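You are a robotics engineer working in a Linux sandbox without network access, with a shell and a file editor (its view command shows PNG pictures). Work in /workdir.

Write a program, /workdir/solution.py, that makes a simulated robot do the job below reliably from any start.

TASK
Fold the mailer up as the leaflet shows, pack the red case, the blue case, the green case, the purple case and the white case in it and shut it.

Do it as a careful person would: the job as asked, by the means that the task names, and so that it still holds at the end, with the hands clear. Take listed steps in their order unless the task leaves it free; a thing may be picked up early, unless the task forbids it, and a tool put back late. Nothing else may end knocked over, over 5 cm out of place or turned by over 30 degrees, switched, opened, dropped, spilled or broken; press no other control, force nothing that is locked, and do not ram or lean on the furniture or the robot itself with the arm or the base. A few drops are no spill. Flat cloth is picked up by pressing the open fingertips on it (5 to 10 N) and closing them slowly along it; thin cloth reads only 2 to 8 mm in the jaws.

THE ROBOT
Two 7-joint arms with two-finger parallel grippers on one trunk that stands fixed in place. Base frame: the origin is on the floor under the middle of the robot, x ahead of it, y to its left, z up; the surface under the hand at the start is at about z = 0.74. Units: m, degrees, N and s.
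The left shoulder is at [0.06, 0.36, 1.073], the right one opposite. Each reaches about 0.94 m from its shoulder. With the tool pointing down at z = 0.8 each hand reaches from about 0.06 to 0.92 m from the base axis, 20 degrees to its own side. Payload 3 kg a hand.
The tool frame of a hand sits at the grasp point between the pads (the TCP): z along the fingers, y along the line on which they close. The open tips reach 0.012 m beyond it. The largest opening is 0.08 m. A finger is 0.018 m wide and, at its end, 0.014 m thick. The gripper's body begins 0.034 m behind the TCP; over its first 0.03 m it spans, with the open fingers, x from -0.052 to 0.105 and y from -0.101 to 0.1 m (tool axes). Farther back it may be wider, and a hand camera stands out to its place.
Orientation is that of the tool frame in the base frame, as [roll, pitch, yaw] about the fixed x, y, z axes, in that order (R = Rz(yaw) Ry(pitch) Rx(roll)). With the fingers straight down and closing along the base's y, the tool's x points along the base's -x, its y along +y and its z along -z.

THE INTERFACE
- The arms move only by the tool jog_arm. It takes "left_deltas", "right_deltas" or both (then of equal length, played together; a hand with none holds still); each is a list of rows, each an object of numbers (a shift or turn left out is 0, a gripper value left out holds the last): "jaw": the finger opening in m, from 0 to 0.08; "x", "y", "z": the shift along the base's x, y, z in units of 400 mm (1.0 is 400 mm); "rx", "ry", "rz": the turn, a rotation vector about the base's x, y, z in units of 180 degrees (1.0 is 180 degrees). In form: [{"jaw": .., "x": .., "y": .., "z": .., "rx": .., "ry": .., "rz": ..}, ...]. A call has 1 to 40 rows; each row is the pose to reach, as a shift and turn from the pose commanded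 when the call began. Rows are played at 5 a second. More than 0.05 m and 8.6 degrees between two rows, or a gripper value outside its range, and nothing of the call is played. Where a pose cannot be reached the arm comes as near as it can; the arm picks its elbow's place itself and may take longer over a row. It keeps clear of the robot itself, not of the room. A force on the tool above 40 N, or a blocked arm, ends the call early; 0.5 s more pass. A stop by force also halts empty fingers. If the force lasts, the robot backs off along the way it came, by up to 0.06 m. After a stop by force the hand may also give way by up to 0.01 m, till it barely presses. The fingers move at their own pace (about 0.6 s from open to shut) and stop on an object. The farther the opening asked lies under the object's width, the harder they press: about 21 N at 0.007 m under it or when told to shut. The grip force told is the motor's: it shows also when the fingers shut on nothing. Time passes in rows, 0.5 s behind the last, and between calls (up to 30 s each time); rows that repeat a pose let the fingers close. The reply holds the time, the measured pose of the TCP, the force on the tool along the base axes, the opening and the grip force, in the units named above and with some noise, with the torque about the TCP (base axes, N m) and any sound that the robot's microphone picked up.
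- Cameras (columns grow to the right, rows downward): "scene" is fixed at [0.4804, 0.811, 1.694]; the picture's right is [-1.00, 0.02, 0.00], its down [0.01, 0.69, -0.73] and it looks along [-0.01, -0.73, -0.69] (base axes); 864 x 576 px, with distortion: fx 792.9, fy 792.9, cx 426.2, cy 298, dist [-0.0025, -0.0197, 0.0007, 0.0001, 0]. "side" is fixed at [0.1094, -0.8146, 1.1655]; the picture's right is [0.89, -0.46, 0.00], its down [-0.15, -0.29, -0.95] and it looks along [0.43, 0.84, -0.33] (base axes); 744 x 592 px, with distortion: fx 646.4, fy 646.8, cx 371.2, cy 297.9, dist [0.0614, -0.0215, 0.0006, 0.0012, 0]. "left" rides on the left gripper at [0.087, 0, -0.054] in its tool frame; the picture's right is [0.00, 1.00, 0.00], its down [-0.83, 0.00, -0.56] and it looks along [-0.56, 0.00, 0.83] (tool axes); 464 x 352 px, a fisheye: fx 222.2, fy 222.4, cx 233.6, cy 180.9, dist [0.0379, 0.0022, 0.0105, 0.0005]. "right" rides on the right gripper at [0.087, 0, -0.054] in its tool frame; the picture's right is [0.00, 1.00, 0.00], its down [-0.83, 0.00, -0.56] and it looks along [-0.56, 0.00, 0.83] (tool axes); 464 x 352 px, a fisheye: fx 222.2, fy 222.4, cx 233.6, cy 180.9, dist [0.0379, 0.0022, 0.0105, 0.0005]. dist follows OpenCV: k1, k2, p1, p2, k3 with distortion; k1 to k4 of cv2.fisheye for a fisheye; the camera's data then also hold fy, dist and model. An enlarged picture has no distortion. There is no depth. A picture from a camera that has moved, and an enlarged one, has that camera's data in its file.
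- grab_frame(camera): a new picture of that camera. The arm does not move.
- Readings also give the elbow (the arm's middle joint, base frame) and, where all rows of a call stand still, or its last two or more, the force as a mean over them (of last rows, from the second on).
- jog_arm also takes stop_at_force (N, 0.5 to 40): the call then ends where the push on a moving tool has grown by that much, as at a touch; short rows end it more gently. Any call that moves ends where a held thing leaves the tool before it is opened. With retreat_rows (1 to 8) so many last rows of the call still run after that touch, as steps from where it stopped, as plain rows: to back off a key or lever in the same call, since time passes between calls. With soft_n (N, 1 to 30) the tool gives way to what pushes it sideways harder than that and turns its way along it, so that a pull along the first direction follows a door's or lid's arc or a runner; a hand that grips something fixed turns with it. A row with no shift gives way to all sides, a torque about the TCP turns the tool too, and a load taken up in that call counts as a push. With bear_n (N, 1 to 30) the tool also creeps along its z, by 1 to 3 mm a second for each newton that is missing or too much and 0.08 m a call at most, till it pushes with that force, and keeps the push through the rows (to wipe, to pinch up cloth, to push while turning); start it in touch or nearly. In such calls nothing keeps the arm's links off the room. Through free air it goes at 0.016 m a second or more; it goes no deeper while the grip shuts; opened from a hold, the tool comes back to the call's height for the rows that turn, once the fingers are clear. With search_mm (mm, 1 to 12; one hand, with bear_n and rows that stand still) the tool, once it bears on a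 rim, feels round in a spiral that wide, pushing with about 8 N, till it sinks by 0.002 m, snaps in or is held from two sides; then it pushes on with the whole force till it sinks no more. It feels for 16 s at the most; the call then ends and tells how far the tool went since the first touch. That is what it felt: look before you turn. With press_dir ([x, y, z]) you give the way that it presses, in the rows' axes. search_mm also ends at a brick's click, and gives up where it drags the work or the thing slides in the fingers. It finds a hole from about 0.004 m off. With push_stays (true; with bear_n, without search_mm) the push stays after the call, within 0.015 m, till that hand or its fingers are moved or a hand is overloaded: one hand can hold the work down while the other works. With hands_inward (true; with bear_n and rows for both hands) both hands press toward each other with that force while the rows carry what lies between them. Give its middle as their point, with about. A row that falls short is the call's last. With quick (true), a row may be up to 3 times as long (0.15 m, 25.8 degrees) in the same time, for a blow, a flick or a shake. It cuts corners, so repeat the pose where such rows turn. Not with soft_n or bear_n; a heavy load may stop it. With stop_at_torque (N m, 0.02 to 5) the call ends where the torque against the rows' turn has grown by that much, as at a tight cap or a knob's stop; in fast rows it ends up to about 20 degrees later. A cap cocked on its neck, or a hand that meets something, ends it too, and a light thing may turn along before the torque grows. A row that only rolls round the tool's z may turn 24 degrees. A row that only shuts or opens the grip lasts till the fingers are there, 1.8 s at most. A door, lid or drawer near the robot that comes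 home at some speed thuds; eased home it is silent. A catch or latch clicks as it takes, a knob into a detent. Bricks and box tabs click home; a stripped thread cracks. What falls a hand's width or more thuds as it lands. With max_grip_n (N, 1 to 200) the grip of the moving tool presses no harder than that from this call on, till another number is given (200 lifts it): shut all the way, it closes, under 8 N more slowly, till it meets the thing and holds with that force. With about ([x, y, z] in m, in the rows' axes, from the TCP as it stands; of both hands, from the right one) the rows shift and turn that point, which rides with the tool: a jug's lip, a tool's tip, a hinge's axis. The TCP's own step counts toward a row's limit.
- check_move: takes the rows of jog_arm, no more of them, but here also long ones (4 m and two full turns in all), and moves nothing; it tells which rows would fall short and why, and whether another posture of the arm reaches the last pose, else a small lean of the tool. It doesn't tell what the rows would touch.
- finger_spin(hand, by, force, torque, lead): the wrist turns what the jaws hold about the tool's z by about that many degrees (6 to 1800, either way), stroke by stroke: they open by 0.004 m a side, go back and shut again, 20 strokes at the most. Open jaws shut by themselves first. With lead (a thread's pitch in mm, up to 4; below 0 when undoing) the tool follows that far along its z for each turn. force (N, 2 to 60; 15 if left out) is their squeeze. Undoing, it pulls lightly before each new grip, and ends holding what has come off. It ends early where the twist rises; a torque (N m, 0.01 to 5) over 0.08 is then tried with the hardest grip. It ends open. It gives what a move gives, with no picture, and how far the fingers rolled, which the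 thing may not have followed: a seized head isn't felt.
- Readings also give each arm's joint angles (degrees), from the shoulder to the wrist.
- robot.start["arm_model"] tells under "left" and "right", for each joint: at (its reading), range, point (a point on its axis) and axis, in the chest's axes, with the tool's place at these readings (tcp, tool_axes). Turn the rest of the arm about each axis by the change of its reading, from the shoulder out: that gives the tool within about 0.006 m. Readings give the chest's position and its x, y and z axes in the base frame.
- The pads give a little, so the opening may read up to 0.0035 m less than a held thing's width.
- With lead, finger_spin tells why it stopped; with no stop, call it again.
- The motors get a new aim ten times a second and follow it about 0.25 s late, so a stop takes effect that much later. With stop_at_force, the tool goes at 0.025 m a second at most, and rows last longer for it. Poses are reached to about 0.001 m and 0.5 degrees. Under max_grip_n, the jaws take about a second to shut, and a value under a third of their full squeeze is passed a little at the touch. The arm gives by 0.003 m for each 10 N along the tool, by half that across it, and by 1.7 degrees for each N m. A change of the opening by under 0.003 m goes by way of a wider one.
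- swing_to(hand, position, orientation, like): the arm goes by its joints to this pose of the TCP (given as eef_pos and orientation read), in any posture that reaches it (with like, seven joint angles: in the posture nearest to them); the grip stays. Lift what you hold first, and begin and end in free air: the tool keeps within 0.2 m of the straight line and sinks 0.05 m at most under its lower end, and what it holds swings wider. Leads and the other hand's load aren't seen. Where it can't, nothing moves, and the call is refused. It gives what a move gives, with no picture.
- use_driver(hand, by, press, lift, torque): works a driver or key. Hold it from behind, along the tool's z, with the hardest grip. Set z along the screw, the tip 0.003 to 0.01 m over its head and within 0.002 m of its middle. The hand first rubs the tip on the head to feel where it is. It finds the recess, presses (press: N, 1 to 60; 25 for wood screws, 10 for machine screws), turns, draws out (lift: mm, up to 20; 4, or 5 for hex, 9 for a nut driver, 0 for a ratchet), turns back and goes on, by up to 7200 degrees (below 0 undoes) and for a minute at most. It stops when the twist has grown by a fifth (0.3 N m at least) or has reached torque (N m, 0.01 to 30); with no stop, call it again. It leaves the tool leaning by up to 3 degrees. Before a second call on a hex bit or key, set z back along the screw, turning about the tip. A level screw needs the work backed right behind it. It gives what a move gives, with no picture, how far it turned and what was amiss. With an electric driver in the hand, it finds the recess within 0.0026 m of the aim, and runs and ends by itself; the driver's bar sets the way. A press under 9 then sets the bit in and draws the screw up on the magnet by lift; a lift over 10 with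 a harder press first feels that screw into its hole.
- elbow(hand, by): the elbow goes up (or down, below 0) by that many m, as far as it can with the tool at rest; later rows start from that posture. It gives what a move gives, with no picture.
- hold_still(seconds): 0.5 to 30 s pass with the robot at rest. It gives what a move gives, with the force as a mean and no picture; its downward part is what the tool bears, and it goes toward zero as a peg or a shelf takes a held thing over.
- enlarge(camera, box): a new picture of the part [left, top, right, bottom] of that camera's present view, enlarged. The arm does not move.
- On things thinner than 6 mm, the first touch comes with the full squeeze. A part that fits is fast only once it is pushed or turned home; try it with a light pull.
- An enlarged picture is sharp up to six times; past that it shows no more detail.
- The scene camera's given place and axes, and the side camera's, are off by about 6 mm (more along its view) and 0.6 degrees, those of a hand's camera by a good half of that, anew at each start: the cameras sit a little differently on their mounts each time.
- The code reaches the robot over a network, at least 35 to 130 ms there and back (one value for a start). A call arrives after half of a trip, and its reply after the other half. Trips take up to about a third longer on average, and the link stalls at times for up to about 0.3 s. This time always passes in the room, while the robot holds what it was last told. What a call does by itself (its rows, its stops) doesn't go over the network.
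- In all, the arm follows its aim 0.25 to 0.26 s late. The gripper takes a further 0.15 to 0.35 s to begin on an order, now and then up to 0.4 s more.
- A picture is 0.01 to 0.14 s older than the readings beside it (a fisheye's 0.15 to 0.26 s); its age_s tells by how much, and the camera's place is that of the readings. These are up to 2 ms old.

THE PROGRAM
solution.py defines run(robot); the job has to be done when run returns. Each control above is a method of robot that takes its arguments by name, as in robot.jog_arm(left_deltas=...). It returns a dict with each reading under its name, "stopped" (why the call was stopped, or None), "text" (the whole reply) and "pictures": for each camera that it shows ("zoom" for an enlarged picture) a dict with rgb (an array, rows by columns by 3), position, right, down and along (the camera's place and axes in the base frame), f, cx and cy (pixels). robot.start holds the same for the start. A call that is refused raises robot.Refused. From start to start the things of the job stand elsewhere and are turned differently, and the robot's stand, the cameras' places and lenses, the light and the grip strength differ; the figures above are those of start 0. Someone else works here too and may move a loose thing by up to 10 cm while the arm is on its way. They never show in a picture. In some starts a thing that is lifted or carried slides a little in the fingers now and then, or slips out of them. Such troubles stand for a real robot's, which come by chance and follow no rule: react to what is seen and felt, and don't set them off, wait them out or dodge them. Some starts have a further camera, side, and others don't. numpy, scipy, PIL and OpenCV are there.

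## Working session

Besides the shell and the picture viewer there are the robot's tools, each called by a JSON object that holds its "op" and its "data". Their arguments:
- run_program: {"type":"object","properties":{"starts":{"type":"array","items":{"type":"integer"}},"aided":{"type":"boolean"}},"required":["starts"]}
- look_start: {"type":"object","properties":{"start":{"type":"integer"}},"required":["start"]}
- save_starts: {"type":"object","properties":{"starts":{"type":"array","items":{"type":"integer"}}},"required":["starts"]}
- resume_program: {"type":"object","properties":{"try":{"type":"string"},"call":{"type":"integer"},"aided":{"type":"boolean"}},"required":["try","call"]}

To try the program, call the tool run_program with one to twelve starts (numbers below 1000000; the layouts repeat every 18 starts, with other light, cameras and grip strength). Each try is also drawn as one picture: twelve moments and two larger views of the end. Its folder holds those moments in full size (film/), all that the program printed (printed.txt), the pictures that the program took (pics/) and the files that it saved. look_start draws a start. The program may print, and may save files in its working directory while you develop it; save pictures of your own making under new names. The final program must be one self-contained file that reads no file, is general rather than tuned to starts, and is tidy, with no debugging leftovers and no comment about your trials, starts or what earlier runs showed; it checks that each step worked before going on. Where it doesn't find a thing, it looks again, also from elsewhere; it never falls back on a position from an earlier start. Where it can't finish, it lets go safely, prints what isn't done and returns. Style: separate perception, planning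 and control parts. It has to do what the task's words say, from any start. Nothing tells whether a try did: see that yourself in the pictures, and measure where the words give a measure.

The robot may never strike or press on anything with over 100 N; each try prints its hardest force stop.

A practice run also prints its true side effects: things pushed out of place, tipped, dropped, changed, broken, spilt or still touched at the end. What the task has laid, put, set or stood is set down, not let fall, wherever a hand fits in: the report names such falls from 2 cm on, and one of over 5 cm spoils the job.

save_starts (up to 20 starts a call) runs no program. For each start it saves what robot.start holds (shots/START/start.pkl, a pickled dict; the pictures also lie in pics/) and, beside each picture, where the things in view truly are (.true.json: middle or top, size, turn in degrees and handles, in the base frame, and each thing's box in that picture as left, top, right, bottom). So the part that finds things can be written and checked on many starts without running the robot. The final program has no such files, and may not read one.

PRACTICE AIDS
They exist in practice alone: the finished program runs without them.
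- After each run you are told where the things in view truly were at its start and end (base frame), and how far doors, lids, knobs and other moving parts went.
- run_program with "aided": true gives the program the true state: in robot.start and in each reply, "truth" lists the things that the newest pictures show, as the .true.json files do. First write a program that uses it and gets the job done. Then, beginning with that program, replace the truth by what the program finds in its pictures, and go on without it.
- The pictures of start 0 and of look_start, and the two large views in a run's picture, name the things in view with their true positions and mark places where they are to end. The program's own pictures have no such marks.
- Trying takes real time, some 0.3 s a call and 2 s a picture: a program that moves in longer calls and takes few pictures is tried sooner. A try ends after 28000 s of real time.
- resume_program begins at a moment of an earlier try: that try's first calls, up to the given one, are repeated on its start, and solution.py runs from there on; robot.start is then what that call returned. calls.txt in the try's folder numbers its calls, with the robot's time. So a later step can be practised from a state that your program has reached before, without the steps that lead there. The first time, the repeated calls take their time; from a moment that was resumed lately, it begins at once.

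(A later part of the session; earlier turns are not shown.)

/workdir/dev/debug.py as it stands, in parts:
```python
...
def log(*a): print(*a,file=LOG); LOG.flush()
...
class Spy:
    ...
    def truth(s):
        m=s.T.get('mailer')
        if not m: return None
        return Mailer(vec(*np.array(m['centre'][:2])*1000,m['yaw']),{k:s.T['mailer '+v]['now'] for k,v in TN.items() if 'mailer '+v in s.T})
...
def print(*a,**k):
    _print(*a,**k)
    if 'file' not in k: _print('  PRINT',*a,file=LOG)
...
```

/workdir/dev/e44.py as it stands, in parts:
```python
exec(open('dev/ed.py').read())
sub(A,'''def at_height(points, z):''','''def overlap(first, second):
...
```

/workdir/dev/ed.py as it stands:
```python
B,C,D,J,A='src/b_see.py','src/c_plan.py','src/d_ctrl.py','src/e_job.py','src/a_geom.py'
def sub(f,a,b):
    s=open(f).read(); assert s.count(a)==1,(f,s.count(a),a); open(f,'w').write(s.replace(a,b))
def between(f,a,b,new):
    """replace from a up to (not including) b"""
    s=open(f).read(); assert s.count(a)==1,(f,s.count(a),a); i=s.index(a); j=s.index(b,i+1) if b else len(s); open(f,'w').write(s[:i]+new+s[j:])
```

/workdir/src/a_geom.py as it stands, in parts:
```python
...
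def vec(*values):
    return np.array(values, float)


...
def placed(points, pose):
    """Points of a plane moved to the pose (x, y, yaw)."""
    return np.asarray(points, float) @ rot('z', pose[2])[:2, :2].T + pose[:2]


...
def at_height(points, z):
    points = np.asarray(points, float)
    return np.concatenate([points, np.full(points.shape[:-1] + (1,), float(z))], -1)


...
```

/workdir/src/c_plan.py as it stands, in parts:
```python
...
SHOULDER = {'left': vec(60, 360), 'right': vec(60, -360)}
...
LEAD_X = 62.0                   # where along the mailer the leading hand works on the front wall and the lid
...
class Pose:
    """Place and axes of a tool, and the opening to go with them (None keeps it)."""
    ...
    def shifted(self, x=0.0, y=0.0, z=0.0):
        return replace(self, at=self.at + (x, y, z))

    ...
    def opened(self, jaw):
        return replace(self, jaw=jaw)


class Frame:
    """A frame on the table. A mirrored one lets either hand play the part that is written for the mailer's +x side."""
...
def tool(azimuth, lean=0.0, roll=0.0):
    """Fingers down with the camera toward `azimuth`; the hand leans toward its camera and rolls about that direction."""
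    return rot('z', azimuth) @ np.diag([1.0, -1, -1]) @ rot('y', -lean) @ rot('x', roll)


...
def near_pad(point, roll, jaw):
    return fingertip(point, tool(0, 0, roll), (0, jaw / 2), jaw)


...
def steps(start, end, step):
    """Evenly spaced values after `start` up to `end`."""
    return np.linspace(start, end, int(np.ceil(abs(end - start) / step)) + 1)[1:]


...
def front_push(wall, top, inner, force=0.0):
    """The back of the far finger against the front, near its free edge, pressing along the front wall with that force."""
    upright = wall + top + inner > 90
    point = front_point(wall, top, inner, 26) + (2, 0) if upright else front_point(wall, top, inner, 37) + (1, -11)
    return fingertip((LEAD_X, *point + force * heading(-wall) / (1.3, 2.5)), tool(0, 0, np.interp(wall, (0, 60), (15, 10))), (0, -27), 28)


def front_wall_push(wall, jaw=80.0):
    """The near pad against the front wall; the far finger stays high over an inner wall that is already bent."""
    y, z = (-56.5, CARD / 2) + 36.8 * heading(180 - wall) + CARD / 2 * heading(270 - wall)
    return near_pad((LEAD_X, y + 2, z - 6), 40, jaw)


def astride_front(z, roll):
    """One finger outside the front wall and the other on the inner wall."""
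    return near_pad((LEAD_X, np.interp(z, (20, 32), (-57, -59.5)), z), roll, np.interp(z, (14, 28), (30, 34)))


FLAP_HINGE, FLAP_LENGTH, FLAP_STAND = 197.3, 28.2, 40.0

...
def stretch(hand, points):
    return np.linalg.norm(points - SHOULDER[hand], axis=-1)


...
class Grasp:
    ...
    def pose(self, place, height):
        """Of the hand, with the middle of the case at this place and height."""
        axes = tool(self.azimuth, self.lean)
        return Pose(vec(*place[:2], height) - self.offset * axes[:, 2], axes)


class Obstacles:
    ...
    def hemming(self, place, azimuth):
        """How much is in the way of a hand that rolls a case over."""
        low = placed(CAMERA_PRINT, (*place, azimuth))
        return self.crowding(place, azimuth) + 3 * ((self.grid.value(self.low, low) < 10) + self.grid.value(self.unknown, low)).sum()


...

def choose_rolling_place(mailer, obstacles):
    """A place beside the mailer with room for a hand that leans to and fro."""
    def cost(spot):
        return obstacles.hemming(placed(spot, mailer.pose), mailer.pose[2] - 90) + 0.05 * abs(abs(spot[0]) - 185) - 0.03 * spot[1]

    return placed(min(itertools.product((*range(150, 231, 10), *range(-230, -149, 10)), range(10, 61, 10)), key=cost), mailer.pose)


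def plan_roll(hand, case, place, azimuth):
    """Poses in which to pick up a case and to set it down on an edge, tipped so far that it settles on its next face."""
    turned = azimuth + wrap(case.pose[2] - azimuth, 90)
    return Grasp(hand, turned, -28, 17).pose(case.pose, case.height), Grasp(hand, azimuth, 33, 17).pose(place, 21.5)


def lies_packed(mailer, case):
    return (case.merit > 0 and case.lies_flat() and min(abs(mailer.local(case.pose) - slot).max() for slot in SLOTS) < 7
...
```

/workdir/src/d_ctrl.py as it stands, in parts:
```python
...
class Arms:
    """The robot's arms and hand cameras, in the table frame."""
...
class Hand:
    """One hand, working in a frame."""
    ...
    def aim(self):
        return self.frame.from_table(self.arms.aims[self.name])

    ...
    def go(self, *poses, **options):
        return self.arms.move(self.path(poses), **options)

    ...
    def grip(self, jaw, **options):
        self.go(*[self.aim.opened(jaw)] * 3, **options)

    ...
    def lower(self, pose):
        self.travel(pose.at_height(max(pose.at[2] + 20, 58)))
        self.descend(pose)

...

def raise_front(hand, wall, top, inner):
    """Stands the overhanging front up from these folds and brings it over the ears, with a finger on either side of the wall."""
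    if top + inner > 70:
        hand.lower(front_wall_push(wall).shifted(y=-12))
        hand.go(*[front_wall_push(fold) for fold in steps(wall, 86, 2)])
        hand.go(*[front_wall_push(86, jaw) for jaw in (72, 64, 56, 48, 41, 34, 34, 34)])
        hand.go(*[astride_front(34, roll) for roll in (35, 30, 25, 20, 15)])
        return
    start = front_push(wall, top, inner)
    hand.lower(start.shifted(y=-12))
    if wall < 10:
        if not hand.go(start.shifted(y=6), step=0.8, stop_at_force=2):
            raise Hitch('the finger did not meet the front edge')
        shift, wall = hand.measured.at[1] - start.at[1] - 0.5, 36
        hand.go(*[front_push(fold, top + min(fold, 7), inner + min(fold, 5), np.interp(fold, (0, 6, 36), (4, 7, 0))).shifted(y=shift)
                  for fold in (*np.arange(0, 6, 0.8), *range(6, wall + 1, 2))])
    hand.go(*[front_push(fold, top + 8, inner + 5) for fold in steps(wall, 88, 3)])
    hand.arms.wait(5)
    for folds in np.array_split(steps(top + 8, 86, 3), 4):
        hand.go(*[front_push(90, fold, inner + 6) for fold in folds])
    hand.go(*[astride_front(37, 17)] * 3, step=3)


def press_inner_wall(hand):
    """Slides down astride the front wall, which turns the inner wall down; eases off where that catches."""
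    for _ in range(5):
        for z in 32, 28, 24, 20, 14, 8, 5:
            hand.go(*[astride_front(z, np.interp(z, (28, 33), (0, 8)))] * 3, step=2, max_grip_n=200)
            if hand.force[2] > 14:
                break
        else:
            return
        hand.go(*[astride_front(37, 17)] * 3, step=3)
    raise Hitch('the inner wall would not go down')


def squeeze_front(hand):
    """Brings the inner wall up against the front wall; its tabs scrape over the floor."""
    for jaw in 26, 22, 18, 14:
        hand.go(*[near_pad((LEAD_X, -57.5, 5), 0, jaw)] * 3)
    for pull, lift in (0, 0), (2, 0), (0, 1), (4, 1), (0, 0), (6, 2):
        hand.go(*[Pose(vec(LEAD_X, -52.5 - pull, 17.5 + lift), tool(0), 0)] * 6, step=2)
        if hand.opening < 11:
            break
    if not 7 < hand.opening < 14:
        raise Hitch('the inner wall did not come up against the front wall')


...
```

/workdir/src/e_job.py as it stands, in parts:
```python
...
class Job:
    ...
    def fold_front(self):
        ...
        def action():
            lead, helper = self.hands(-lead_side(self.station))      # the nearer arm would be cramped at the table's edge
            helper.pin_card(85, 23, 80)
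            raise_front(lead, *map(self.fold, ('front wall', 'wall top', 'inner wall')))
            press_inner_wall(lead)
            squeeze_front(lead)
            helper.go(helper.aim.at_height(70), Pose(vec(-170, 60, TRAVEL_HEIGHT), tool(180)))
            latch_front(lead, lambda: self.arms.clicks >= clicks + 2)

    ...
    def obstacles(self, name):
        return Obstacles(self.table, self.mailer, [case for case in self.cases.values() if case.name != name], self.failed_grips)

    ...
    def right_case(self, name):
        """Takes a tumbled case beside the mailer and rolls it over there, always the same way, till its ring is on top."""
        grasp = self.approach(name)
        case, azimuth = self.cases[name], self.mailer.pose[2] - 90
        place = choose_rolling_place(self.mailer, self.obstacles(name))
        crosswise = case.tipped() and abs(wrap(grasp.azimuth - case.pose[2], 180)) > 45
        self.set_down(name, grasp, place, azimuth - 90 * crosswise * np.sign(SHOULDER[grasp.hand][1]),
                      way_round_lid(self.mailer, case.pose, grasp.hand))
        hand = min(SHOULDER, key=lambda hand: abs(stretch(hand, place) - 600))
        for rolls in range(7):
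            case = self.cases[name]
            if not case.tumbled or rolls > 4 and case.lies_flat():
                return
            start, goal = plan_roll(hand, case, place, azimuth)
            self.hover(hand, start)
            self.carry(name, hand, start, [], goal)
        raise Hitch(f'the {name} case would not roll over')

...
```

{"op": "run_program", "data": {"starts": [4], "aided": true}}

```text
start 4: the program ran to its end; ended at 22 s after 171 calls; force stops 0; side effects: none; picture: runs/094_start4/film.png
truly, at the start (base frame, m): mailer middle [0.547, 0.011, 0.741], turned -76.0 degrees; red case middle [0.559, 0.287, 0.753], turned -109.0 degrees; mailer inside top [0.549, 0.012, 0.743], turned -76.0 degrees; blue case middle [0.748, 0.236, 0.753], turned 63.0 degrees; green case middle [0.633, 0.238, 0.753], turned -141.0 degrees; purple case middle [0.435, -0.18, 0.753], turned -25.0 degrees; white case middle [0.752, -0.123, 0.753], turned 8.0 degrees; mailer right back ear middle [0.647, -0.083, 0.741], turned to 0.0 degrees (shut 90.0, open 0.0); mailer right side middle [0.575, -0.101, 0.741], turned to 0.0 degrees (shut 90.0, open 0.0); mailer right lid wing middle [0.716, -0.056, 0.741], turned to 0.0 degrees (shut 90.0, open 0.0); wooden cloth tray middle [0.564, -0.32, 0.76], turned -90.0 degrees; mailer right front ear middle [0.501, -0.118, 0.741], turned to 0.0 degrees (shut 90.0, open 0.0); mailer back wall middle [0.621, 0.029, 0.741], turned to -0.0 degrees (shut 90.0, open 0.0); mailer lid middle [0.689, 0.045, 0.741], turned to -0.0 degrees (shut 90.0, open 0.0); casting flask middle [0.734, 0.48, 0.816], turned 90.0 degrees; mailer lid flap middle [0.752, 0.061, 0.741], turned to 0.0 degrees (shut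 90.0, open 0.0)
truly, at the end (base frame, m): mailer middle [0.547, 0.011, 0.741], turned -76.0 degrees; red case middle [0.559, 0.287, 0.753], turned -109.0 degrees; mailer inside top [0.549, 0.012, 0.743], turned -76.0 degrees; blue case middle [0.748, 0.236, 0.753], turned 63.0 degrees; green case middle [0.633, 0.238, 0.753], turned -141.0 degrees; purple case middle [0.435, -0.18, 0.753], turned -25.0 degrees; white case middle [0.752, -0.123, 0.753], turned 8.0 degrees; mailer left side middle [0.52, 0.123, 0.741], turned to 0.0 degrees (shut 90.0, open 0.0); mailer left back ear middle [0.593, 0.14, 0.741], turned to 0.0 degrees (shut 90.0, open 0.0); mailer back wall middle [0.621, 0.029, 0.741], turned to -0.0 degrees (shut 90.0, open 0.0); mailer left front ear middle [0.447, 0.105, 0.741], turned to 0.0 degrees (shut 90.0, open 0.0); mailer left lid wing middle [0.666, 0.148, 0.741], turned to 0.0 degrees (shut 90.0, open 0.0); mailer front wall middle [0.474, -0.007, 0.741], turned to -0.0 degrees (shut 90.0, open 0.0); mailer lid middle [0.689, 0.045, 0.741], turned to -0.0 degrees (shut 90.0, open 0.0); mailer wall top middle [0.453, -0.012, 0.741], turned to -0.0 degrees (shut 90.0, open 0.0); mailer inner wall middle [0.432, -0.017, 0.741], turned to -0.0 degrees (shut 90.0, open 0.0)
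truly, parts that move: mailer right back ear turns from 90 (shut) to 0 (open) degrees: 0 at the start, 0 to 0 on the way, 0 at the end; mailer right side turns from 90 (shut) to 0 (open) degrees: 0 at the start, 0 to 0 on the way, 0 at the end; mailer right lid wing turns from 90 (shut) to 0 (open) degrees: 0 at the start, 0 to 0 on the way, 0 at the end; mailer right front ear turns from 90 (shut) to 0 (open) degrees: 0 at the start, 0 to 0 on the way, 0 at the end; mailer back wall turns from 90 (shut) to 0 (open) degrees: -0 at the start, -0 to -0 on the way, -0 at the end; mailer lid turns from 90 (shut) to 0 (open) degrees: -0 at the start, -0 to -0 on the way, -0 at the end; mailer lid flap turns from 90 (shut) to 0 (open) degrees: 0 at the start, 0 to 0 on the way, 0 at the end; mailer left side turns from 90 (shut) to 0 (open) degrees: 0 at the start, 0 to 0 on the way, 0 at the end
400:  -300(742).. -250(698).. -200(655).. -150(613).. -100(572).. -50(533).. 0(495).. 50(460).. 100(428).. 150(400).. 200(376).. 250(357).. 300(345).. 350(340).. 400(342).. 450(352).. 500(368)..
450:  -300(767)s. -250(724).. -200(682).. -150(642).. -100(603).. -50(566).. 0(531).. 50(498).. 100(469).. 150(443).. 200(422).. 250(405).. 300(395).. 350(390).. 400(392).. 450(400).. 500(414)..
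500:  -300(793)s. -250(752)s. -200(712).. -150(674).. -100(637).. -50(601).. 0(569).. 50(538).. 100(511).. 150(488).. 200(468).. 250(454).. 300(444).. 350(440).. 400(442).. 450(449).. 500(462)..
550:  -300(822)s. -250(782)s. -200(744)s. -150(707).. -100(672).. -50(639).. 0(608).. 50(580).. 100(555).. 150(533).. 200(515).. 250(502).. 300(494).. 350(490).. 400(492).. 450(498).. 500(510)..
600:  -300(853)s. -250(815)s. -200(778)s. -150(743)s. -100(709).. -50(678).. 0(649).. 50(623).. 100(599).. 150(579).. 200(563).. 250(551).. 300(543).. 350(540).. 400(541).. 450(547).. 500(558)..
every row is in reach
dict_keys(['at', 'range', 'point', 'axis', 'slides', 'tcp', 'tool_axes'])
```

```bash
cd /workdir && sed -n '/^38[7-9] /,/^40[0-2] /p' runs/093_start66/log.txt | cut -c1-200 | head -20; python3 - <<'EOF'
import pickle,glob
S=pickle.load(open(sorted(glob.glob('/workdir/shots/*/start.pkl'))[0],'rb'))
print(S['arm_model']['left']['range'])
EOF
grep -h "joint 6 at its end" runs/0[7-9]*/log.txt | awk '{print $3}' | sort | uniq -c
```

```text
387 923s grip<release_case |l 543,263.3,22.6 F0,0,-0 j45.4/0 r[-2  1 10] t180 | 
388 925s release_case<move_case |l 543,263.3,84.8 F0,-1,0 j45.4/0 r[-1  1 72] t180 | 
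389 929s _cross<travel |l -227,38.2,169.9 F-0,-0,0 j79.8/0 |r 33,45.8,169.9 F-0,0,0 j80.1/0 | 
392 933s _cross<travel |l -225,-2.2,169.6 F0,-0,-0 j79.8/0 |r 35,5.1,170.3 F-0,-0,-0 j80.1/0 | 
  BLOCK red [545. 264.   3.] h13 tilt 0 m0.67 true tilt 180 z13 err [ 0. -0.  0.] at [-160.   42.]
  CASES  red:none
395 944s _cross<travel |l -161,50.6,86.5 F-0,0,0 j51.9/0 |r 144,8.3,199.9 F0,0,-0 j80.1/0 | 
396 948s move_case<move_case |l 553,264.9,27.7 F-0,0,0 j51.9/0 r[ 1  0 17] t180 | 
397 949s grip<move_case |l 553,264.9,27.8 F-0,0,-0 j36.2/33 r[ 1  0 17] t180 | 
398 951s move_case<move_case |l 553,264.7,76.4 F0,0,-1 j36.2/34 r[ 1  0 17] t180 | 
399 953s move_case<move_case |l 533,263.8,85.1 F-1,-1,-1 j36.2/34 r[ 1  0 17] t119 | 
400 955s lower_case<move_case |l 534,263.3,55.3 F-0,0,-0 j36.2/34 r[ 1  0 18] t119 |  left hand OOR: row 7 (row 7: joint 6 at its end (1 is at the shoulder); short by 0.005 m and 0.0 degrees)
[[-164.0, 164.0], [-99.0, 99.0], [-164.0, 164.0], [6.0, 174.0], [-164.0, 164.0], [-33.0, 179.0], [-209.0, 119.0]]
     32 lower_case<move_case
```

```bash
cd /workdir && cat > solution.py <<'EOF'
def run(robot):
    r = robot.hold_still(seconds=0.5)
    print(r['left_joint angles'], r['left_eef_pos'], r['left_orientation'], r['left_elbow'])
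    rows=[{'z':-k*5/400} for k in range(1,11)]
    print(robot.check_move(left_deltas=rows)['text'][:600])
    for k in range(4):
        r = robot.jog_arm(left_deltas=rows[:2])
        print(r['left_joint angles'], r['left_eef_pos'])
EOF
```

```text
(no output)
```

{"op": "resume_program", "data": {"try": "093_start66", "call": 399, "aided": true}}

```text
start 66: the program ran to its end; ended at 955 s after 6 calls; force stops 0; side effects: red case was let fall 3 cm into its place; white case was let fall 4 cm into its place; picture: runs/095_start66/film.png
truly, at the start (base frame, m): mailer middle [0.58, 0.129, 0.741], turned -82.0 degrees; red case middle [0.713, 0.365, 0.753], turned -81.0 degrees; mailer inside top [0.582, 0.129, 0.743], turned -82.0 degrees; blue case middle [0.8, 0.303, 0.753], turned 93.0 degrees; green case middle [0.502, 0.311, 0.753], turned -180.0 degrees; purple case middle [0.652, -0.108, 0.753], turned -115.0 degrees; white case middle [0.755, -0.066, 0.753], turned 52.0 degrees; claw ring pattern middle [0.611, 0.537, 0.766], turned -99.0 degrees; wooden cloth tray middle [0.614, -0.27, 0.76], turned -90.0 degrees; claw ring pattern middle [0.611, 0.579, 0.766], turned -87.0 degrees; mailer left side middle [0.564, 0.243, 0.741], turned to 0.0 degrees (shut 90.0, open 0.0); claw ring pattern middle [0.611, 0.621, 0.766], turned -95.0 degrees; mailer left front ear middle [0.489, 0.232, 0.741], turned to 0.0 degrees (shut 90.0, open 0.0); mailer left back ear middle [0.638, 0.253, 0.741], turned to 0.0 degrees (shut 90.0, open 0.0); drilled block middle [0.634, 0.6, 0.747], turned -90.0 degrees; mailer right side middle [0.597, 0.015, 0.741], turned to 0.0 degrees (shut 90.0, open 0.0)
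truly, at the end (base frame, m): mailer middle [0.497, 0.102, 0.741], turned -92.0 degrees; red case middle [0.565, 0.22, 0.758], turned 38.0 degrees; mailer inside top [0.499, 0.102, 0.743], turned -92.0 degrees; blue case middle [0.8, 0.303, 0.753], turned 93.0 degrees; green case middle [0.48, 0.15, 0.756], turned -92.0 degrees; purple case middle [0.522, 0.056, 0.756], turned 178.0 degrees; white case middle [0.482, 0.045, 0.761], turned -4.0 degrees; mailer left side middle [0.501, 0.198, 0.76], turned to 90.3 degrees (shut 90.0, open 0.0); mailer left back ear middle [0.552, 0.175, 0.76], turned to 92.6 degrees (shut 90.0, open 0.0); mailer left lid wing middle [0.634, 0.188, 0.792], turned to 95.6 degrees (shut 90.0, open 0.0); mailer left front ear middle [0.447, 0.178, 0.76], turned to 89.5 degrees (shut 90.0, open 0.0); mailer back wall middle [0.571, 0.099, 0.749], turned to 25.0 degrees (shut 90.0, open 0.0); mailer right side middle [0.494, 0.006, 0.76], turned to 90.4 degrees (shut 90.0, open 0.0); mailer wall top middle [0.444, 0.104, 0.779], turned to 79.2 degrees (shut 90.0, open 0.0); mailer inner wall middle [0.448, 0.104, 0.762], turned to 99.5 degrees (shut 90.0, open 0.0); mailer front wall middle [0.44, 0.104, 0.76], turned to 89.3 degrees (shut 90.0, open 0.0)
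truly, parts that move: mailer left side turns from 90 (shut) to 0 (open) degrees: 0 at the start, 0 to 157 on the way, 90.3 at the end; mailer left front ear turns from 90 (shut) to 0 (open) degrees: 0 at the start, -68 to 145.6 on the way, 89.5 at the end; mailer left back ear turns from 90 (shut) to 0 (open) degrees: 0 at the start, -67.9 to 161.2 on the way, 92.6 at the end; mailer right side turns from 90 (shut) to 0 (open) degrees: 0 at the start, 0 to 156.3 on the way, 90.4 at the end; mailer back wall turns from 90 (shut) to 0 (open) degrees: -0 at the start, -5 to 25.3 on the way, 25 at the end; mailer front wall turns from 90 (shut) to 0 (open) degrees: -0 at the start, -0 to 91.6 on the way, 89.3 at the end; mailer wall top turns from 90 (shut) to 0 (open) degrees: -0 at the start, -0 to 98.7 on the way, 79.2 at the end; mailer inner wall turns from 90 (shut) to 0 (open) degrees: 0 at the start, 0 to 109.8 on the way, 99.5 at the end
[54.5, 23.5, -43.8, 155.4, -16.5, -26.2, 33.4] [0.5338, 0.2635, 0.8487] [180.0, 32.9, 178.6] [0.2108, 0.2473, 1.3387]
every row is in reach
[53.0, 25.9, -42.1, 154.7, -16.7, -27.9, 34.5] [0.5339, 0.2634, 0.8383]
[51.8, 28.1, -40.7, 154.1, -16.6, -29.5, 35.2] [0.5337, 0.2632, 0.8283]
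[50.8, 30.3, -39.4, 153.4, -16.4, -30.9, 36.0] [0.534, 0.2625, 0.8181]
[49.7, 32.7, -38.1, 152.6, -16.2, -32.4, 36.6] [0.5337, 0.263, 0.8073]
```

```bash
cd /workdir && python3 - <<'EOF'
exec(open('dev/ed.py').read())
between(C,'def choose_rolling_place(','def plan_roll(','''def choose_rolling_place(mailer, obstacles):
    """A place beside the mailer and a hand that has the room and the reach to lean to and fro there."""
    def cost(option):
        hand, spot = option
        place = placed(spot, mailer.pose)
        strain = abs(stretch(hand, place) - 625)
        return (obstacles.hemming(place, mailer.pose[2] - 90) + 0.02 * strain + max(0, strain - 85)
                + 0.05 * abs(abs(spot[0]) - 185) - 0.03 * spot[1])

    spots = itertools.product((*range(150, 231, 10), *range(-230, -149, 10)), range(10, 61, 10))
    hand, spot = min(itertools.product(SHOULDER, spots), key=cost)
    return hand, placed(spot, mailer.pose)


''')
sub(J,"        place = choose_rolling_place(","        hand, place = choose_rolling_place(")
sub(J,"        hand = min(SHOULDER, key=lambda hand: abs(stretch(hand, place) - 600))\n","")
EOF
cat > dev/x_latch.py <<'EOF'

def run(robot):
    global SPY
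    SPY=Spy(robot,0); arms=Arms(SPY); SPY.grab_frame(camera='left'); SPY.grab_frame(camera='right'); m=SPY.truth(); log(m.pose,m.folds)
    hand=Hand(arms,'left',Frame(m.pose,-1)); arms.jaws['left']=0
    wall=Pose(vec(LEAD_X,-52.5,17.5),tool(0))
    for k in range(3):
        hand.grip(13,max_grip_n=200)
        hand.go(*[wall.at_height(30)]*2,step=5)
        hand.grip(0,max_grip_n=10)
        for z in 26,22,18:
            hand.go(*[wall.at_height(z)]*3,step=1)
        if arms.clicks>=2: break
    hand.grip(24,max_grip_n=200)
    hand.go(*[Pose(vec(LEAD_X,-28,22),tool(0),80)]*3,step=8); hand.go(hand.aim.shifted(z=100))
EOF
./mk dev 9 dev/x_latch.py
```

```text
(no output)
```

{"op": "resume_program", "data": {"try": "093_start64", "call": 246, "aided": true}}

```text
start 64: the program ran to its end; ended at 588 s after 23 calls; force stops 0; side effects: none; picture: runs/096_start64/film.png
truly, at the start (base frame, m): mailer middle [0.6, -0.054, 0.741], turned -79.0 degrees; red case middle [0.487, 0.157, 0.753], turned 23.0 degrees; mailer inside top [0.601, -0.053, 0.743], turned -79.0 degrees; blue case middle [0.717, 0.18, 0.753], turned 103.0 degrees; green case middle [0.788, 0.208, 0.753], turned -72.0 degrees; purple case middle [0.496, -0.229, 0.753], turned -119.0 degrees; white case middle [0.822, -0.175, 0.753], turned -138.0 degrees; mailer right front ear middle [0.548, -0.181, 0.741], turned to 0.0 degrees (shut 90.0, open 0.0); mailer right side middle [0.622, -0.167, 0.741], turned to 0.0 degrees (shut 90.0, open 0.0); mailer inner wall middle [0.483, -0.077, 0.741], turned to -0.0 degrees (shut 90.0, open 0.0); mailer wall top middle [0.504, -0.073, 0.741], turned to -0.0 degrees (shut 90.0, open 0.0); mailer front wall middle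 [0.526, -0.068, 0.741], turned to -0.0 degrees (shut 90.0, open 0.0); wooden cloth tray middle [0.614, -0.37, 0.76], turned -90.0 degrees; mailer right back ear middle [0.695, -0.152, 0.741], turned to 0.0 degrees (shut 90.0, open 0.0); claw ring pattern middle [0.611, 0.437, 0.766], turned -99.0 degrees; mailer back wall middle [0.674, -0.039, 0.741], turned to -0.0 degrees (shut 90.0, open 0.0)
truly, at the end (base frame, m): mailer middle [0.503, -0.008, 0.741], turned -92.0 degrees; red case middle [0.487, 0.183, 0.753], turned 0.0 degrees; mailer inside top [0.505, -0.008, 0.743], turned -92.0 degrees; blue case middle [0.717, 0.18, 0.753], turned 103.0 degrees; green case middle [0.788, 0.208, 0.753], turned -72.0 degrees; purple case middle [0.496, -0.229, 0.753], turned -119.0 degrees; white case middle [0.822, -0.175, 0.753], turned -138.0 degrees; mailer inner wall middle [0.442, -0.006, 0.783], turned to 64.3 degrees (shut 90.0, open 0.0); mailer left front ear middle [0.452, 0.068, 0.76], turned to 86.8 degrees (shut 90.0, open 0.0); mailer wall top middle [0.425, -0.005, 0.774], turned to 45.1 degrees (shut 90.0, open 0.0); mailer left side middle [0.507, 0.088, 0.76], turned to 90.2 degrees (shut 90.0, open 0.0); mailer front wall middle [0.435, -0.005, 0.756], turned to 52.4 degrees (shut 90.0, open 0.0); mailer left back ear middle [0.561, 0.065, 0.76], turned to 86.6 degrees (shut 90.0, open 0.0); mailer right side middle [0.5, -0.104, 0.76], turned to 90.0 degrees (shut 90.0, open 0.0); mailer right front ear middle [0.446, -0.08, 0.76], turned to 86.7 degrees (shut 90.0, open 0.0); mailer right back ear middle [0.552, -0.085, 0.76], turned to 93.0 degrees (shut 90.0, open 0.0)
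truly, parts that move: mailer right front ear turns from 90 (shut) to 0 (open) degrees: 0 at the start, -65 to 148.6 on the way, 86.7 at the end; mailer right side turns from 90 (shut) to 0 (open) degrees: 0 at the start, 0 to 156.1 on the way, 90 at the end; mailer inner wall turns from 90 (shut) to 0 (open) degrees: -0 at the start, -0 to 109.5 on the way, 64.3 at the end; mailer wall top turns from 90 (shut) to 0 (open) degrees: -0 at the start, -0.2 to 98.7 on the way, 45.1 at the end; mailer front wall turns from 90 (shut) to 0 (open) degrees: -0 at the start, -0 to 91.3 on the way, 52.4 at the end; mailer right back ear turns from 90 (shut) to 0 (open) degrees: 0 at the start, -65 to 161.1 on the way, 93 at the end; mailer back wall turns from 90 (shut) to 0 (open) degrees: -0 at the start, -0.6 to 2.1 on the way, 0 at the end; mailer left side turns from 90 (shut) to 0 (open) degrees: 0 at the start, -0.1 to 155.6 on the way, 90.2 at the end
```

```bash
cd /workdir && cut -c1-330 runs/096*/log.txt
```

```text
[492.  -7. -91.] {'front wall': 72.5, 'wall top': 45.5, 'inner wall': 82.5, 'back wall': 0.7, 'side+1': 90.0, 'front ear+1': 88.3, 'side-1': 90.2, 'front ear-1': 88.3, 'back ear-1': 86.6}
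3 557s grip |l 62,-52.9,17.7 F-0,0,-0 j21.6/24 | fw=73 wt=37 iw=92 s+=90 fe+=88 s-=90 fe-=88 be-=87 M0.0,0.0,-91 t1
4 558s  |l 62,-53.0,29.9 F0,-1,-0 j21.2/23 | 
5 560s grip |l 61,-53.3,29.7 F-0,0,-1 j21.5/11 | 
6 561s  |l 62,-52.7,25.9 F0,0,-0 j21.5/12 | iw=90
7 563s  |l 62,-52.7,22.3 F0,-0,-0 j21.6/11 | wt=39
8 565s  |l 60,-52.4,18.2 F0,0,0 j21.5/11 | 
9 566s grip |l 60,-52.4,18.1 F0,0,-0 j20.9/25 | wt=35 iw=93
10 568s  |l 61,-52.2,30.0 F-0,-0,-1 j20.6/25 | 
11 569s grip |l 61,-52.2,29.9 F-0,-0,-0 j20.8/11 | iw=91
12 571s  |l 61,-52.0,26.1 F-1,-0,-1 j21.1/11 | fw=70 wt=39 iw=89
13 572s  |l 61,-52.1,21.3 F-0,-0,-0 j21.1/12 | 
14 574s  |l 61,-52.5,18.6 F-0,-0,1 j21.1/12 | 
15 576s grip |l 62,-51.7,18.4 F0,-0,-0 j20.4/25 | wt=36 iw=92 M0.0,2.0,-91 t2
16 577s  |l 62,-51.7,30.3 F-0,-0,-1 j20.3/25 | 
17 578s grip |l 62,-51.7,30.2 F-0,-0,-0 j20.5/12 | wt=39 iw=88
18 580s  |l 62,-51.8,26.8 F0,0,-0 j20.5/12 | fw=68
19 582s  |l 61,-52.1,22.6 F-0,-0,-0 j20.4/11 | 
20 584s  |l 62,-52.0,18.8 F-1,-0,2 j20.4/11 | wt=41 iw=85 bw=2
21 585s grip |l 62,-52.2,17.7 F0,-0,0 j24.2/0 | fw=54 wt=45 iw=64 bw=0 M-0.8,9.0,-92 t0
22 587s  |l 62,-27.8,22.0 F0,0,0 j79.8/0 |  M-0.8,11.0,-92 t0
23 588s  |l 62,-28.8,122.3 F0,-1,-0 j79.8/0 | be+=93
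```

```bash
cd /workdir && cat > dev/e45.py <<'EOF'
exec(open('dev/ed.py').read())
between(C,'def astride_front(','FLAP_HINGE,','''def astride_front(z, roll, creased=False):
    """One finger outside the front wall and the other on the inner wall, nearer to its hinge if that is already soft."""
    return near_pad((LEAD_X, np.interp(z, (20, 32), (-57, -59.5)), z), roll, 20 if creased else np.interp(z, (14, 28), (30, 34)))


''')
between(D,'def raise_front(','    start = front_push(','''def raise_creased_front(hand, wall):
    """Stands up a front whose inner wall is already bent, and comes astride it."""
    hand.lower(front_wall_push(wall).shifted(y=-12))
    hand.go(*[front_wall_push(fold) for fold in steps(wall, 86, 2)])
    hand.go(*[front_wall_push(86, jaw) for jaw in (*range(72, 23, -8), 20, 20, 20)])
    hand.go(*[astride_front(34, roll, True) for roll in (35, 30, 25, 20, 15)])


def raise_front(hand, wall, top, inner):
    """Stands the overhanging front up from these folds and brings it over the ears, with a finger on either side of the wall."""
''')
sub(D,'def press_inner_wall(hand):','def press_inner_wall(hand, creased):')
sub(D,'astride_front(z, np.interp(z, (28, 33), (0, 8)))','astride_front(z, np.interp(z, (28, 33), (0, 8)), creased)')
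sub(D,'''            return
        hand.go(*[astride_front(37, 17)] * 3, step=3)''','''            return
        hand.go(*[astride_front(37, 17, creased)] * 3, step=3)''')
sub(D,'''    for jaw in 26, 22, 18, 14:
''','''    for jaw in range(int(hand.arms.jaws[hand.name]) - 4, 12, -4):
''')
sub(J,'''            raise_front(lead, *map(self.fold, ('front wall', 'wall top', 'inner wall')))
            press_inner_wall(lead)
''','''            wall, top, inner = map(self.fold, ('front wall', 'wall top', 'inner wall'))
            if creased := top + inner > 70:
                raise_creased_front(lead, wall)
            else:
                raise_front(lead, wall, top, inner)
            press_inner_wall(lead, creased)
''')
sub(D,'''def squeeze_front(hand):
    """Brings the inner wall up against the front wall; its tabs scrape over the floor."""
    for jaw in range(int(hand.arms.jaws[hand.name]) - 4, 12, -4):
''','''def squeeze_front(hand, creased):
    """Brings the inner wall up against the front wall; its tabs scrape over the floor."""
    for jaw in (14,) if creased else (26, 22, 18, 14):
''')
sub(J,'squeeze_front(lead)','squeeze_front(lead, creased)')
EOF
python3 dev/e45.py
cat > dev/x_jam.py <<'EOF'

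_piw=press_inner_wall; _J=[]
def press_inner_wall(hand,creased):
    if _J: return _piw(hand,creased)
    _J.append(1)
    for z in 32,28,24,20,14: hand.go(*[astride_front(z,np.interp(z,(28,33),(0,8)))]*3,step=2,max_grip_n=200)
    hand.go(*[astride_front(z,0).opened(44) for z in (14,14,12,10,8,5)]); hand.go(*[astride_front(5,0)]*3); log('  JAM')
EOF
./mk dev 4 dev/x_jam.py
```

```text
(no output)
```

{"op": "run_program", "data": {"starts": [64,67,70], "aided": true}}

```text
start 64: the program ran to its end; ended at 487 s after 212 calls; force stops 0; side effects: none; picture: runs/097_start64/film.png
truly, at the start (base frame, m): mailer middle [0.6, -0.054, 0.741], turned -79.0 degrees; red case middle [0.487, 0.157, 0.753], turned 23.0 degrees; mailer inside top [0.601, -0.053, 0.743], turned -79.0 degrees; blue case middle [0.717, 0.18, 0.753], turned 103.0 degrees; green case middle [0.788, 0.208, 0.753], turned -72.0 degrees; purple case middle [0.496, -0.229, 0.753], turned -119.0 degrees; white case middle [0.822, -0.175, 0.753], turned -138.0 degrees; mailer right front ear middle [0.548, -0.181, 0.741], turned to 0.0 degrees (shut 90.0, open 0.0); mailer right side middle [0.622, -0.167, 0.741], turned to 0.0 degrees (shut 90.0, open 0.0); mailer inner wall middle [0.483, -0.077, 0.741], turned to -0.0 degrees (shut 90.0, open 0.0); mailer wall top middle [0.504, -0.073, 0.741], turned to -0.0 degrees (shut 90.0, open 0.0); mailer front wall middle [0.526, -0.068, 0.741], turned to -0.0 degrees (shut 90.0, open 0.0); wooden cloth tray middle [0.614, -0.37, 0.76], turned -90.0 degrees; mailer right back ear middle [0.695, -0.152, 0.741], turned to 0.0 degrees (shut 90.0, open 0.0); claw ring pattern middle [0.611, 0.437, 0.766], turned -99.0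 degrees; mailer back wall middle [0.674, -0.039, 0.741], turned to -0.0 degrees (shut 90.0, open 0.0)
truly, at the end (base frame, m): mailer middle [0.498, -0.014, 0.741], turned -91.0 degrees; red case middle [0.487, 0.157, 0.753], turned 23.0 degrees; mailer inside top [0.499, -0.014, 0.743], turned -91.0 degrees; blue case middle [0.717, 0.18, 0.753], turned 103.0 degrees; green case middle [0.788, 0.208, 0.753], turned -72.0 degrees; purple case middle [0.496, -0.229, 0.753], turned -119.0 degrees; white case middle [0.822, -0.175, 0.753], turned -138.0 degrees; mailer right side middle [0.496, -0.111, 0.76], turned to 90.2 degrees (shut 90.0, open 0.0); mailer right front ear middle [0.443, -0.087, 0.76], turned to 89.5 degrees (shut 90.0, open 0.0); mailer left side middle [0.499, 0.082, 0.76], turned to 90.6 degrees (shut 90.0, open 0.0); mailer left front ear middle [0.446, 0.06, 0.76], turned to 89.5 degrees (shut 90.0, open 0.0); mailer right back ear middle [0.55, -0.09, 0.76], turned to 88.1 degrees (shut 90.0, open 0.0); mailer wall top middle [0.444, -0.013, 0.779], turned to 79.5 degrees (shut 90.0, open 0.0); mailer left back ear middle [0.553, 0.06, 0.76], turned to 87.5 degrees (shut 90.0, open 0.0); mailer inner wall middle [0.448, -0.013, 0.762], turned to 99.2 degrees (shut 90.0, open 0.0); mailer front wall middle [0.441, -0.013, 0.76], turned to 89.3 degrees (shut 90.0, open 0.0)
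truly, parts that move: mailer right front ear turns from 90 (shut) to 0 (open) degrees: 0 at the start, -58.9 to 149.7 on the way, 89.5 at the end; mailer right side turns from 90 (shut) to 0 (open) degrees: 0 at the start, 0 to 154.2 on the way, 90.2 at the end; mailer inner wall turns from 90 (shut) to 0 (open) degrees: -0 at the start, -0 to 118.5 on the way, 99.2 at the end; mailer wall top turns from 90 (shut) to 0 (open) degrees: -0 at the start, -0 to 98.8 on the way, 79.5 at the end; mailer front wall turns from 90 (shut) to 0 (open) degrees: -0 at the start, -0 to 91.3 on the way, 89.3 at the end; mailer right back ear turns from 90 (shut) to 0 (open) degrees: 0 at the start, -58.8 to 153.1 on the way, 88.1 at the end; mailer back wall turns from 90 (shut) to 0 (open) degrees: -0 at the start, -0 to 2.2 on the way, 0.1 at the end; mailer left side turns from 90 (shut) to 0 (open) degrees: 0 at the start, 0 to 157.1 on the way, 90.6 at the end
Looking again: the finger slipped over the edge of the card

start 67: the program ran to its end; ended at 478 s after 202 calls; force stops 0; side effects: none; picture: runs/097_start67/film.png
truly, at the start (base frame, m): mailer middle [0.659, -0.095, 0.741], turned -107.0 degrees; red case middle [0.594, 0.107, 0.753], turned -44.0 degrees; mailer inside top [0.661, -0.095, 0.743], turned -107.0 degrees; blue case middle [0.77, 0.106, 0.753], turned -120.0 degrees; green case middle [0.7, 0.118, 0.753], turned -161.0 degrees; purple case middle [0.859, -0.291, 0.753], turned -78.0 degrees; white case middle [0.731, -0.323, 0.753], turned -137.0 degrees; claw ring pattern middle [0.711, 0.337, 0.766], turned -99.0 degrees; mailer right front ear middle [0.552, -0.182, 0.741], turned to 0.0 degrees (shut 90.0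, open 0.0); mailer right side middle [0.625, -0.205, 0.741], turned to 0.0 degrees (shut 90.0, open 0.0); mailer left front ear middle [0.62, 0.037, 0.741], turned to 0.0 degrees (shut 90.0, open 0.0); claw ring pattern middle [0.711, 0.379, 0.766], turned -87.0 degrees; mailer right back ear middle [0.696, -0.227, 0.741], turned to 0.0 degrees (shut 90.0, open 0.0); claw ring pattern middle [0.711, 0.421, 0.766], turned -95.0 degrees; mailer front wall middle [0.587, -0.073, 0.741], turned to -0.0 degrees (shut 90.0, open 0.0); mailer wall top middle [0.566, -0.066, 0.741], turned to -0.0 degrees (shut 90.0, open 0.0)
truly, at the end (base frame, m): mailer middle [0.592, -0.099, 0.741], turned -89.0 degrees; red case middle [0.594, 0.107, 0.753], turned -44.0 degrees; mailer inside top [0.594, -0.099, 0.743], turned -89.0 degrees; blue case middle [0.77, 0.106, 0.753], turned -120.0 degrees; green case middle [0.7, 0.118, 0.753], turned -161.0 degrees; purple case middle [0.859, -0.291, 0.753], turned -78.0 degrees; white case middle [0.731, -0.323, 0.753], turned -137.0 degrees; mailer right side middle [0.594, -0.195, 0.76], turned to 92.0 degrees (shut 90.0, open 0.0); mailer right front ear middle [0.54, -0.173, 0.759], turned to 89.5 degrees (shut 90.0, open 0.0); mailer left side middle [0.59, -0.003, 0.76], turned to 92.0 degrees (shut 90.0, open 0.0); mailer left front ear middle [0.537, -0.027, 0.759], turned to 89.5 degrees (shut 90.0, open 0.0); mailer wall top middle [0.539, -0.1, 0.779], turned to 80.8 degrees (shut 90.0, open 0.0); mailer left back ear middle [0.642, -0.023, 0.759], turned to 94.9 degrees (shut 90.0, open 0.0); mailer right back ear middle [0.645, -0.173, 0.759], turned to 95.4 degrees (shut 90.0, open 0.0); mailer inner wall middle [0.543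, -0.1, 0.761], turned to 97.9 degrees (shut 90.0, open 0.0); mailer front wall middle [0.535, -0.1, 0.76], turned to 89.3 degrees (shut 90.0, open 0.0)
truly, parts that move: mailer right front ear turns from 90 (shut) to 0 (open) degrees: 0 at the start, -66.8 to 154.3 on the way, 89.5 at the end; mailer right side turns from 90 (shut) to 0 (open) degrees: 0 at the start, -0.1 to 156.7 on the way, 92 at the end; mailer left front ear turns from 90 (shut) to 0 (open) degrees: 0 at the start, -60.8 to 152.2 on the way, 89.5 at the end; mailer right back ear turns from 90 (shut) to 0 (open) degrees: 0 at the start, -66.7 to 164.6 on the way, 95.4 at the end; mailer front wall turns from 90 (shut) to 0 (open) degrees: -0 at the start, -0 to 91.7 on the way, 89.3 at the end; mailer wall top turns from 90 (shut) to 0 (open) degrees: -0 at the start, -0 to 99.2 on the way, 80.8 at the end; mailer inner wall turns from 90 (shut) to 0 (open) degrees: -0 at the start, -0 to 109.6 on the way, 97.9 at the end; mailer back wall turns from 90 (shut) to 0 (open) degrees: -0 at the start, -0 to 3.1 on the way, 0.1 at the end

start 70: the program ran to its end; ended at 499 s after 218 calls; force stops 0; side effects: none; picture: runs/097_start70/film.png
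truly, at the start (base frame, m): mailer middle [0.587, 0.114, 0.741], turned -110.0 degrees; red case middle [0.63, 0.307, 0.753], turned -150.0 degrees; mailer inside top [0.588, 0.113, 0.743], turned -110.0 degrees; blue case middle [0.557, 0.307, 0.753], turned -52.0 degrees; green case middle [0.817, 0.286, 0.753], turned -79.0 degrees; purple case middle [0.726, -0.135, 0.753], turned 71.0 degrees; white case middle [0.83, -0.117, 0.753], turned 29.0 degrees; mailer right side middle [0.548, 0.005, 0.741], turned to 0.0 degrees (shut 90.0, open 0.0); mailer right back ear middle [0.618, -0.019, 0.741], turned to 0.0 degrees (shut 90.0, open 0.0); wooden cloth tray middle [0.664, -0.27, 0.76], turned -90.0 degrees; mailer right front ear middle [0.477, 0.031, 0.741], turned to 0.0 degrees (shut 90.0, open 0.0); mailer right lid wing middle [0.69, -0.035, 0.741], turned to 0.0 degrees (shut 90.0, open 0.0); mailer left front ear middle [0.554, 0.247, 0.741], turned to 0.0 degrees (shut 90.0, open 0.0); mailer inner wall middle [0.475, 0.154, 0.741], turned to -0.0 degrees (shut 90.0, open 0.0); mailer wall top middle [0.495, 0.146, 0.741], turned to -0.0 degrees (shut 90.0, open 0.0); mailer back wall middle [0.658, 0.088, 0.741], turned to -0.0 degrees (shut 90.0, open 0.0)
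truly, at the end (base frame, m): mailer middle [0.539, 0.102, 0.741], turned -90.0 degrees; red case middle [0.63, 0.307, 0.753], turned -150.0 degrees; mailer inside top [0.541, 0.102, 0.743], turned -90.0 degrees; blue case middle [0.48, 0.291, 0.753], turned -90.0 degrees; green case middle [0.817, 0.286, 0.753], turned -79.0 degrees; purple case middle [0.726, -0.135, 0.753], turned 71.0 degrees; white case middle [0.83, -0.117, 0.753], turned 29.0 degrees; mailer left side middle [0.539, 0.198, 0.76], turned to 90.1 degrees (shut 90.0, open 0.0); mailer left front ear middle [0.486, 0.175, 0.76], turned to 89.5 degrees (shut 90.0, open 0.0); mailer right side middle [0.54, 0.005, 0.76], turned to 90.3 degrees (shut 90.0, open 0.0); mailer right front ear middle [0.486, 0.028, 0.76], turned to 89.5 degrees (shut 90.0, open 0.0); mailer wall top middle [0.486, 0.101, 0.779], turned to 76.0 degrees (shut 90.0, open 0.0); mailer left back ear middle [0.593, 0.177, 0.76], turned to 87.8 degrees (shut 90.0, open 0.0); mailer right back ear middle [0.592, 0.027, 0.76], turned to 91.6 degrees (shut 90.0, open 0.0); mailer inner wall middle [0.49, 0.101, 0.762], turned to 102.5 degrees (shut 90.0, open 0.0); mailer front wall middle [0.483, 0.101, 0.76], turned to 89.4 degrees (shut 90.0, open 0.0)
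truly, parts that move: mailer right side turns from 90 (shut) to 0 (open) degrees: 0 at the start, 0 to 157.3 on the way, 90.3 at the end; mailer right back ear turns from 90 (shut) to 0 (open) degrees: 0 at the start, -68.8 to 158.9 on the way, 91.6 at the end; mailer right front ear turns from 90 (shut) to 0 (open) degrees: 0 at the start, -68.8 to 149.4 on the way, 89.5 at the end; mailer right lid wing turns from 90 (shut) to 0 (open) degrees: 0 at the start, 0 to 0 on the way, -0 at the end; mailer left front ear turns from 90 (shut) to 0 (open) degrees: 0 at the start, -62.2 to 149.3 on the way, 89.5 at the end; mailer inner wall turns from 90 (shut) to 0 (open) degrees: -0 at the start, -0.2 to 119.9 on the way, 102.5 at the end; mailer wall top turns from 90 (shut) to 0 (open) degrees: -0 at the start, -0.4 to 98.8 on the way, 76 at the end; mailer back wall turns from 90 (shut) to 0 (open) degrees: -0 at the start, -0.2 to 2.3 on the way, 0.1 at the end
Looking again: the inner wall did not come up against the front wall
```

```bash
cd /workdir && for d in runs/097*; do echo == $d; awk '/JAM/{on=1} on' $d/log.txt | grep -vE 'travel|_cross|swing_elbow|hold_down|feel_for|descend' | sed -E 's/<fold_front//; s/\|[lr] y[-0-9.]+ F[0-9]+ //' | cut -c1-130 | awk '/PRINT/{p=1} p' | head -48; done
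```

```text
== runs/097_start64
== runs/097_start67
== runs/097_start70
  PRINT Looking again: the inner wall did not come up against the front wall
164 403s grip<let_go |r 489,40.8,19.9 F-1,0,-1 j43.6/1 | fw=65 wt=44 iw=71 bw=0 fe+=88 M536.0,103.0,-90 t0
165 405s let_go |r 481,35.2,110.9 F1,-0,0 j43.2/0 | 
  FIT 2v matched 0.98 cpu 1.5 err [-0.1 -0.9  0.3] fw=53/53 wt=61/45 iw=51/71
178 434s raise_creased_front |r 62,-36.7,66.8 F0,-3,0 j79.7/0 | fw=84 M-0.4,1.4,-90 t0
179 437s raise_creased_front |r 62,-58.8,47.5 F0,-2,1 j20.1/0 | 
180 438s raise_creased_front |r 62,-53.1,47.9 F1,-1,1 j20.0/2 | wt=51
181 440s press_inner_wall<press_inner_wall |r 62,-51.3,45.4 F0,-2,2 j20.0/0 | wt=60
182 441s press_inner_wall<press_inner_wall |r 62,-48.4,41.8 F-1,-2,3 j20.2/2 | wt=64 iw=78
183 443s press_inner_wall<press_inner_wall |r 61,-47.9,37.6 F1,-1,3 j20.1/2 | fw=87 wt=67 iw=81
184 444s press_inner_wall<press_inner_wall |r 61,-47.2,33.2 F1,-1,3 j20.1/1 | wt=70 iw=83
185 446s press_inner_wall<press_inner_wall |r 61,-46.1,33.0 F3,-4,14 j20.6/2 | fw=90 wt=68
186 449s press_inner_wall<press_inner_wall |r 61,-53.7,50.7 F-1,-2,-2 j19.8/1 | fw=82 wt=56 iw=71
187 450s press_inner_wall<press_inner_wall |r 62,-51.3,46.7 F1,-2,2 j19.8/0 | fw=84 wt=58
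188 452s press_inner_wall<press_inner_wall |r 62,-48.2,41.2 F-0,-1,3 j20.3/2 | fw=86 wt=64 iw=79
189 454s press_inner_wall<press_inner_wall |r 62,-47.7,37.0 F-0,-2,4 j20.2/2 | wt=68 iw=82
190 455s press_inner_wall<press_inner_wall |r 61,-46.6,33.0 F0,-2,2 j19.9/1 | fw=89 wt=70
191 457s press_inner_wall<press_inner_wall |r 61,-46.1,32.9 F2,-4,16 j20.3/2 | 
192 460s press_inner_wall<press_inner_wall |r 62,-53.6,51.0 F-0,-2,-2 j20.2/1 | fw=82 wt=56 iw=71
193 461s press_inner_wall<press_inner_wall |r 61,-51.2,46.0 F-0,-1,2 j19.9/1 | wt=60
194 463s press_inner_wall<press_inner_wall |r 62,-48.5,41.0 F1,-2,2 j20.4/2 | fw=86 wt=64 iw=79
195 464s press_inner_wall<press_inner_wall |r 61,-47.6,36.5 F-0,-1,3 j20.2/2 | wt=68 iw=82
196 466s press_inner_wall<press_inner_wall |r 62,-47.0,33.0 F-0,-2,4 j20.2/2 | fw=88
197 468s press_inner_wall<press_inner_wall |r 61,-47.2,26.7 F-0,-2,3 j20.3/2 | wt=73 iw=86
198 469s press_inner_wall<press_inner_wall |r 62,-46.7,20.9 F-0,-2,3 j20.3/1 | iw=89
199 470s press_inner_wall<press_inner_wall |r 62,-46.8,18.0 F-0,-2,3 j19.9/2 | 
200 472s squeeze_front |r 62,-49.9,16.5 F0,2,0 j14.5/1 | wt=71 iw=102
201 474s squeeze_front |r 62,-51.8,16.8 F-1,2,-0 j9.2/29 | iw=111
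202 476s fold_front |l -169,59.3,164.2 F1,0,0 j79.5/0 | fe-=90
203 478s latch_front |r 62,-52.3,16.7 F1,-1,5 j9.5/15 | 
204 479s latch_front |r 61,-52.1,16.7 F3,-2,9 j9.5/15 |  M0.2,1.6,-90 t0
205 480s latch_front |r 61,-52.0,16.6 F2,-3,11 j9.5/12 | 
206 481s latch_front |r 61,-52.2,16.0 F3,-4,14 j9.3/12 | wt=73 iw=107
207 482s latch_front |r 61,-51.6,15.1 F3,-4,14 j9.3/9 | wt=76 iw=104
208 484s latch_front |r 61,-51.6,15.0 F4,-2,16 j9.3/9 | 
209 485s latch_front |r 61,-51.5,14.9 F5,-3,16 j9.4/6 | 
210 486s latch_front |r 60,-51.4,14.9 F5,-4,20 j9.3/15 | 
211 488s latch_front |r 61,-52.0,17.1 F1,0,-0 j9.3/14 | 
212 489s grip<latch_front |r 62,-52.1,16.7 F-0,0,0 j24.1/0 | 
213 491s latch_front |r 62,-27.7,21.6 F-0,0,-0 j80.0/0 | 
  FIT 2v matched 0.99 cpu 2.2 err [ 0.6 -0.6  0.5] fw=91/89 wt=81/76 iw=97/102
#### END 218 499 s
  TRUE clicks 0 fw=89 wt=76 iw=102 bw=0 l=-0 f=0 s+=90 fe+=90 be+=92 w+=-0 s-=90 fe-=90 be-=88 w-=1 | r[-205.   91.   13.]t0 b[-18
```

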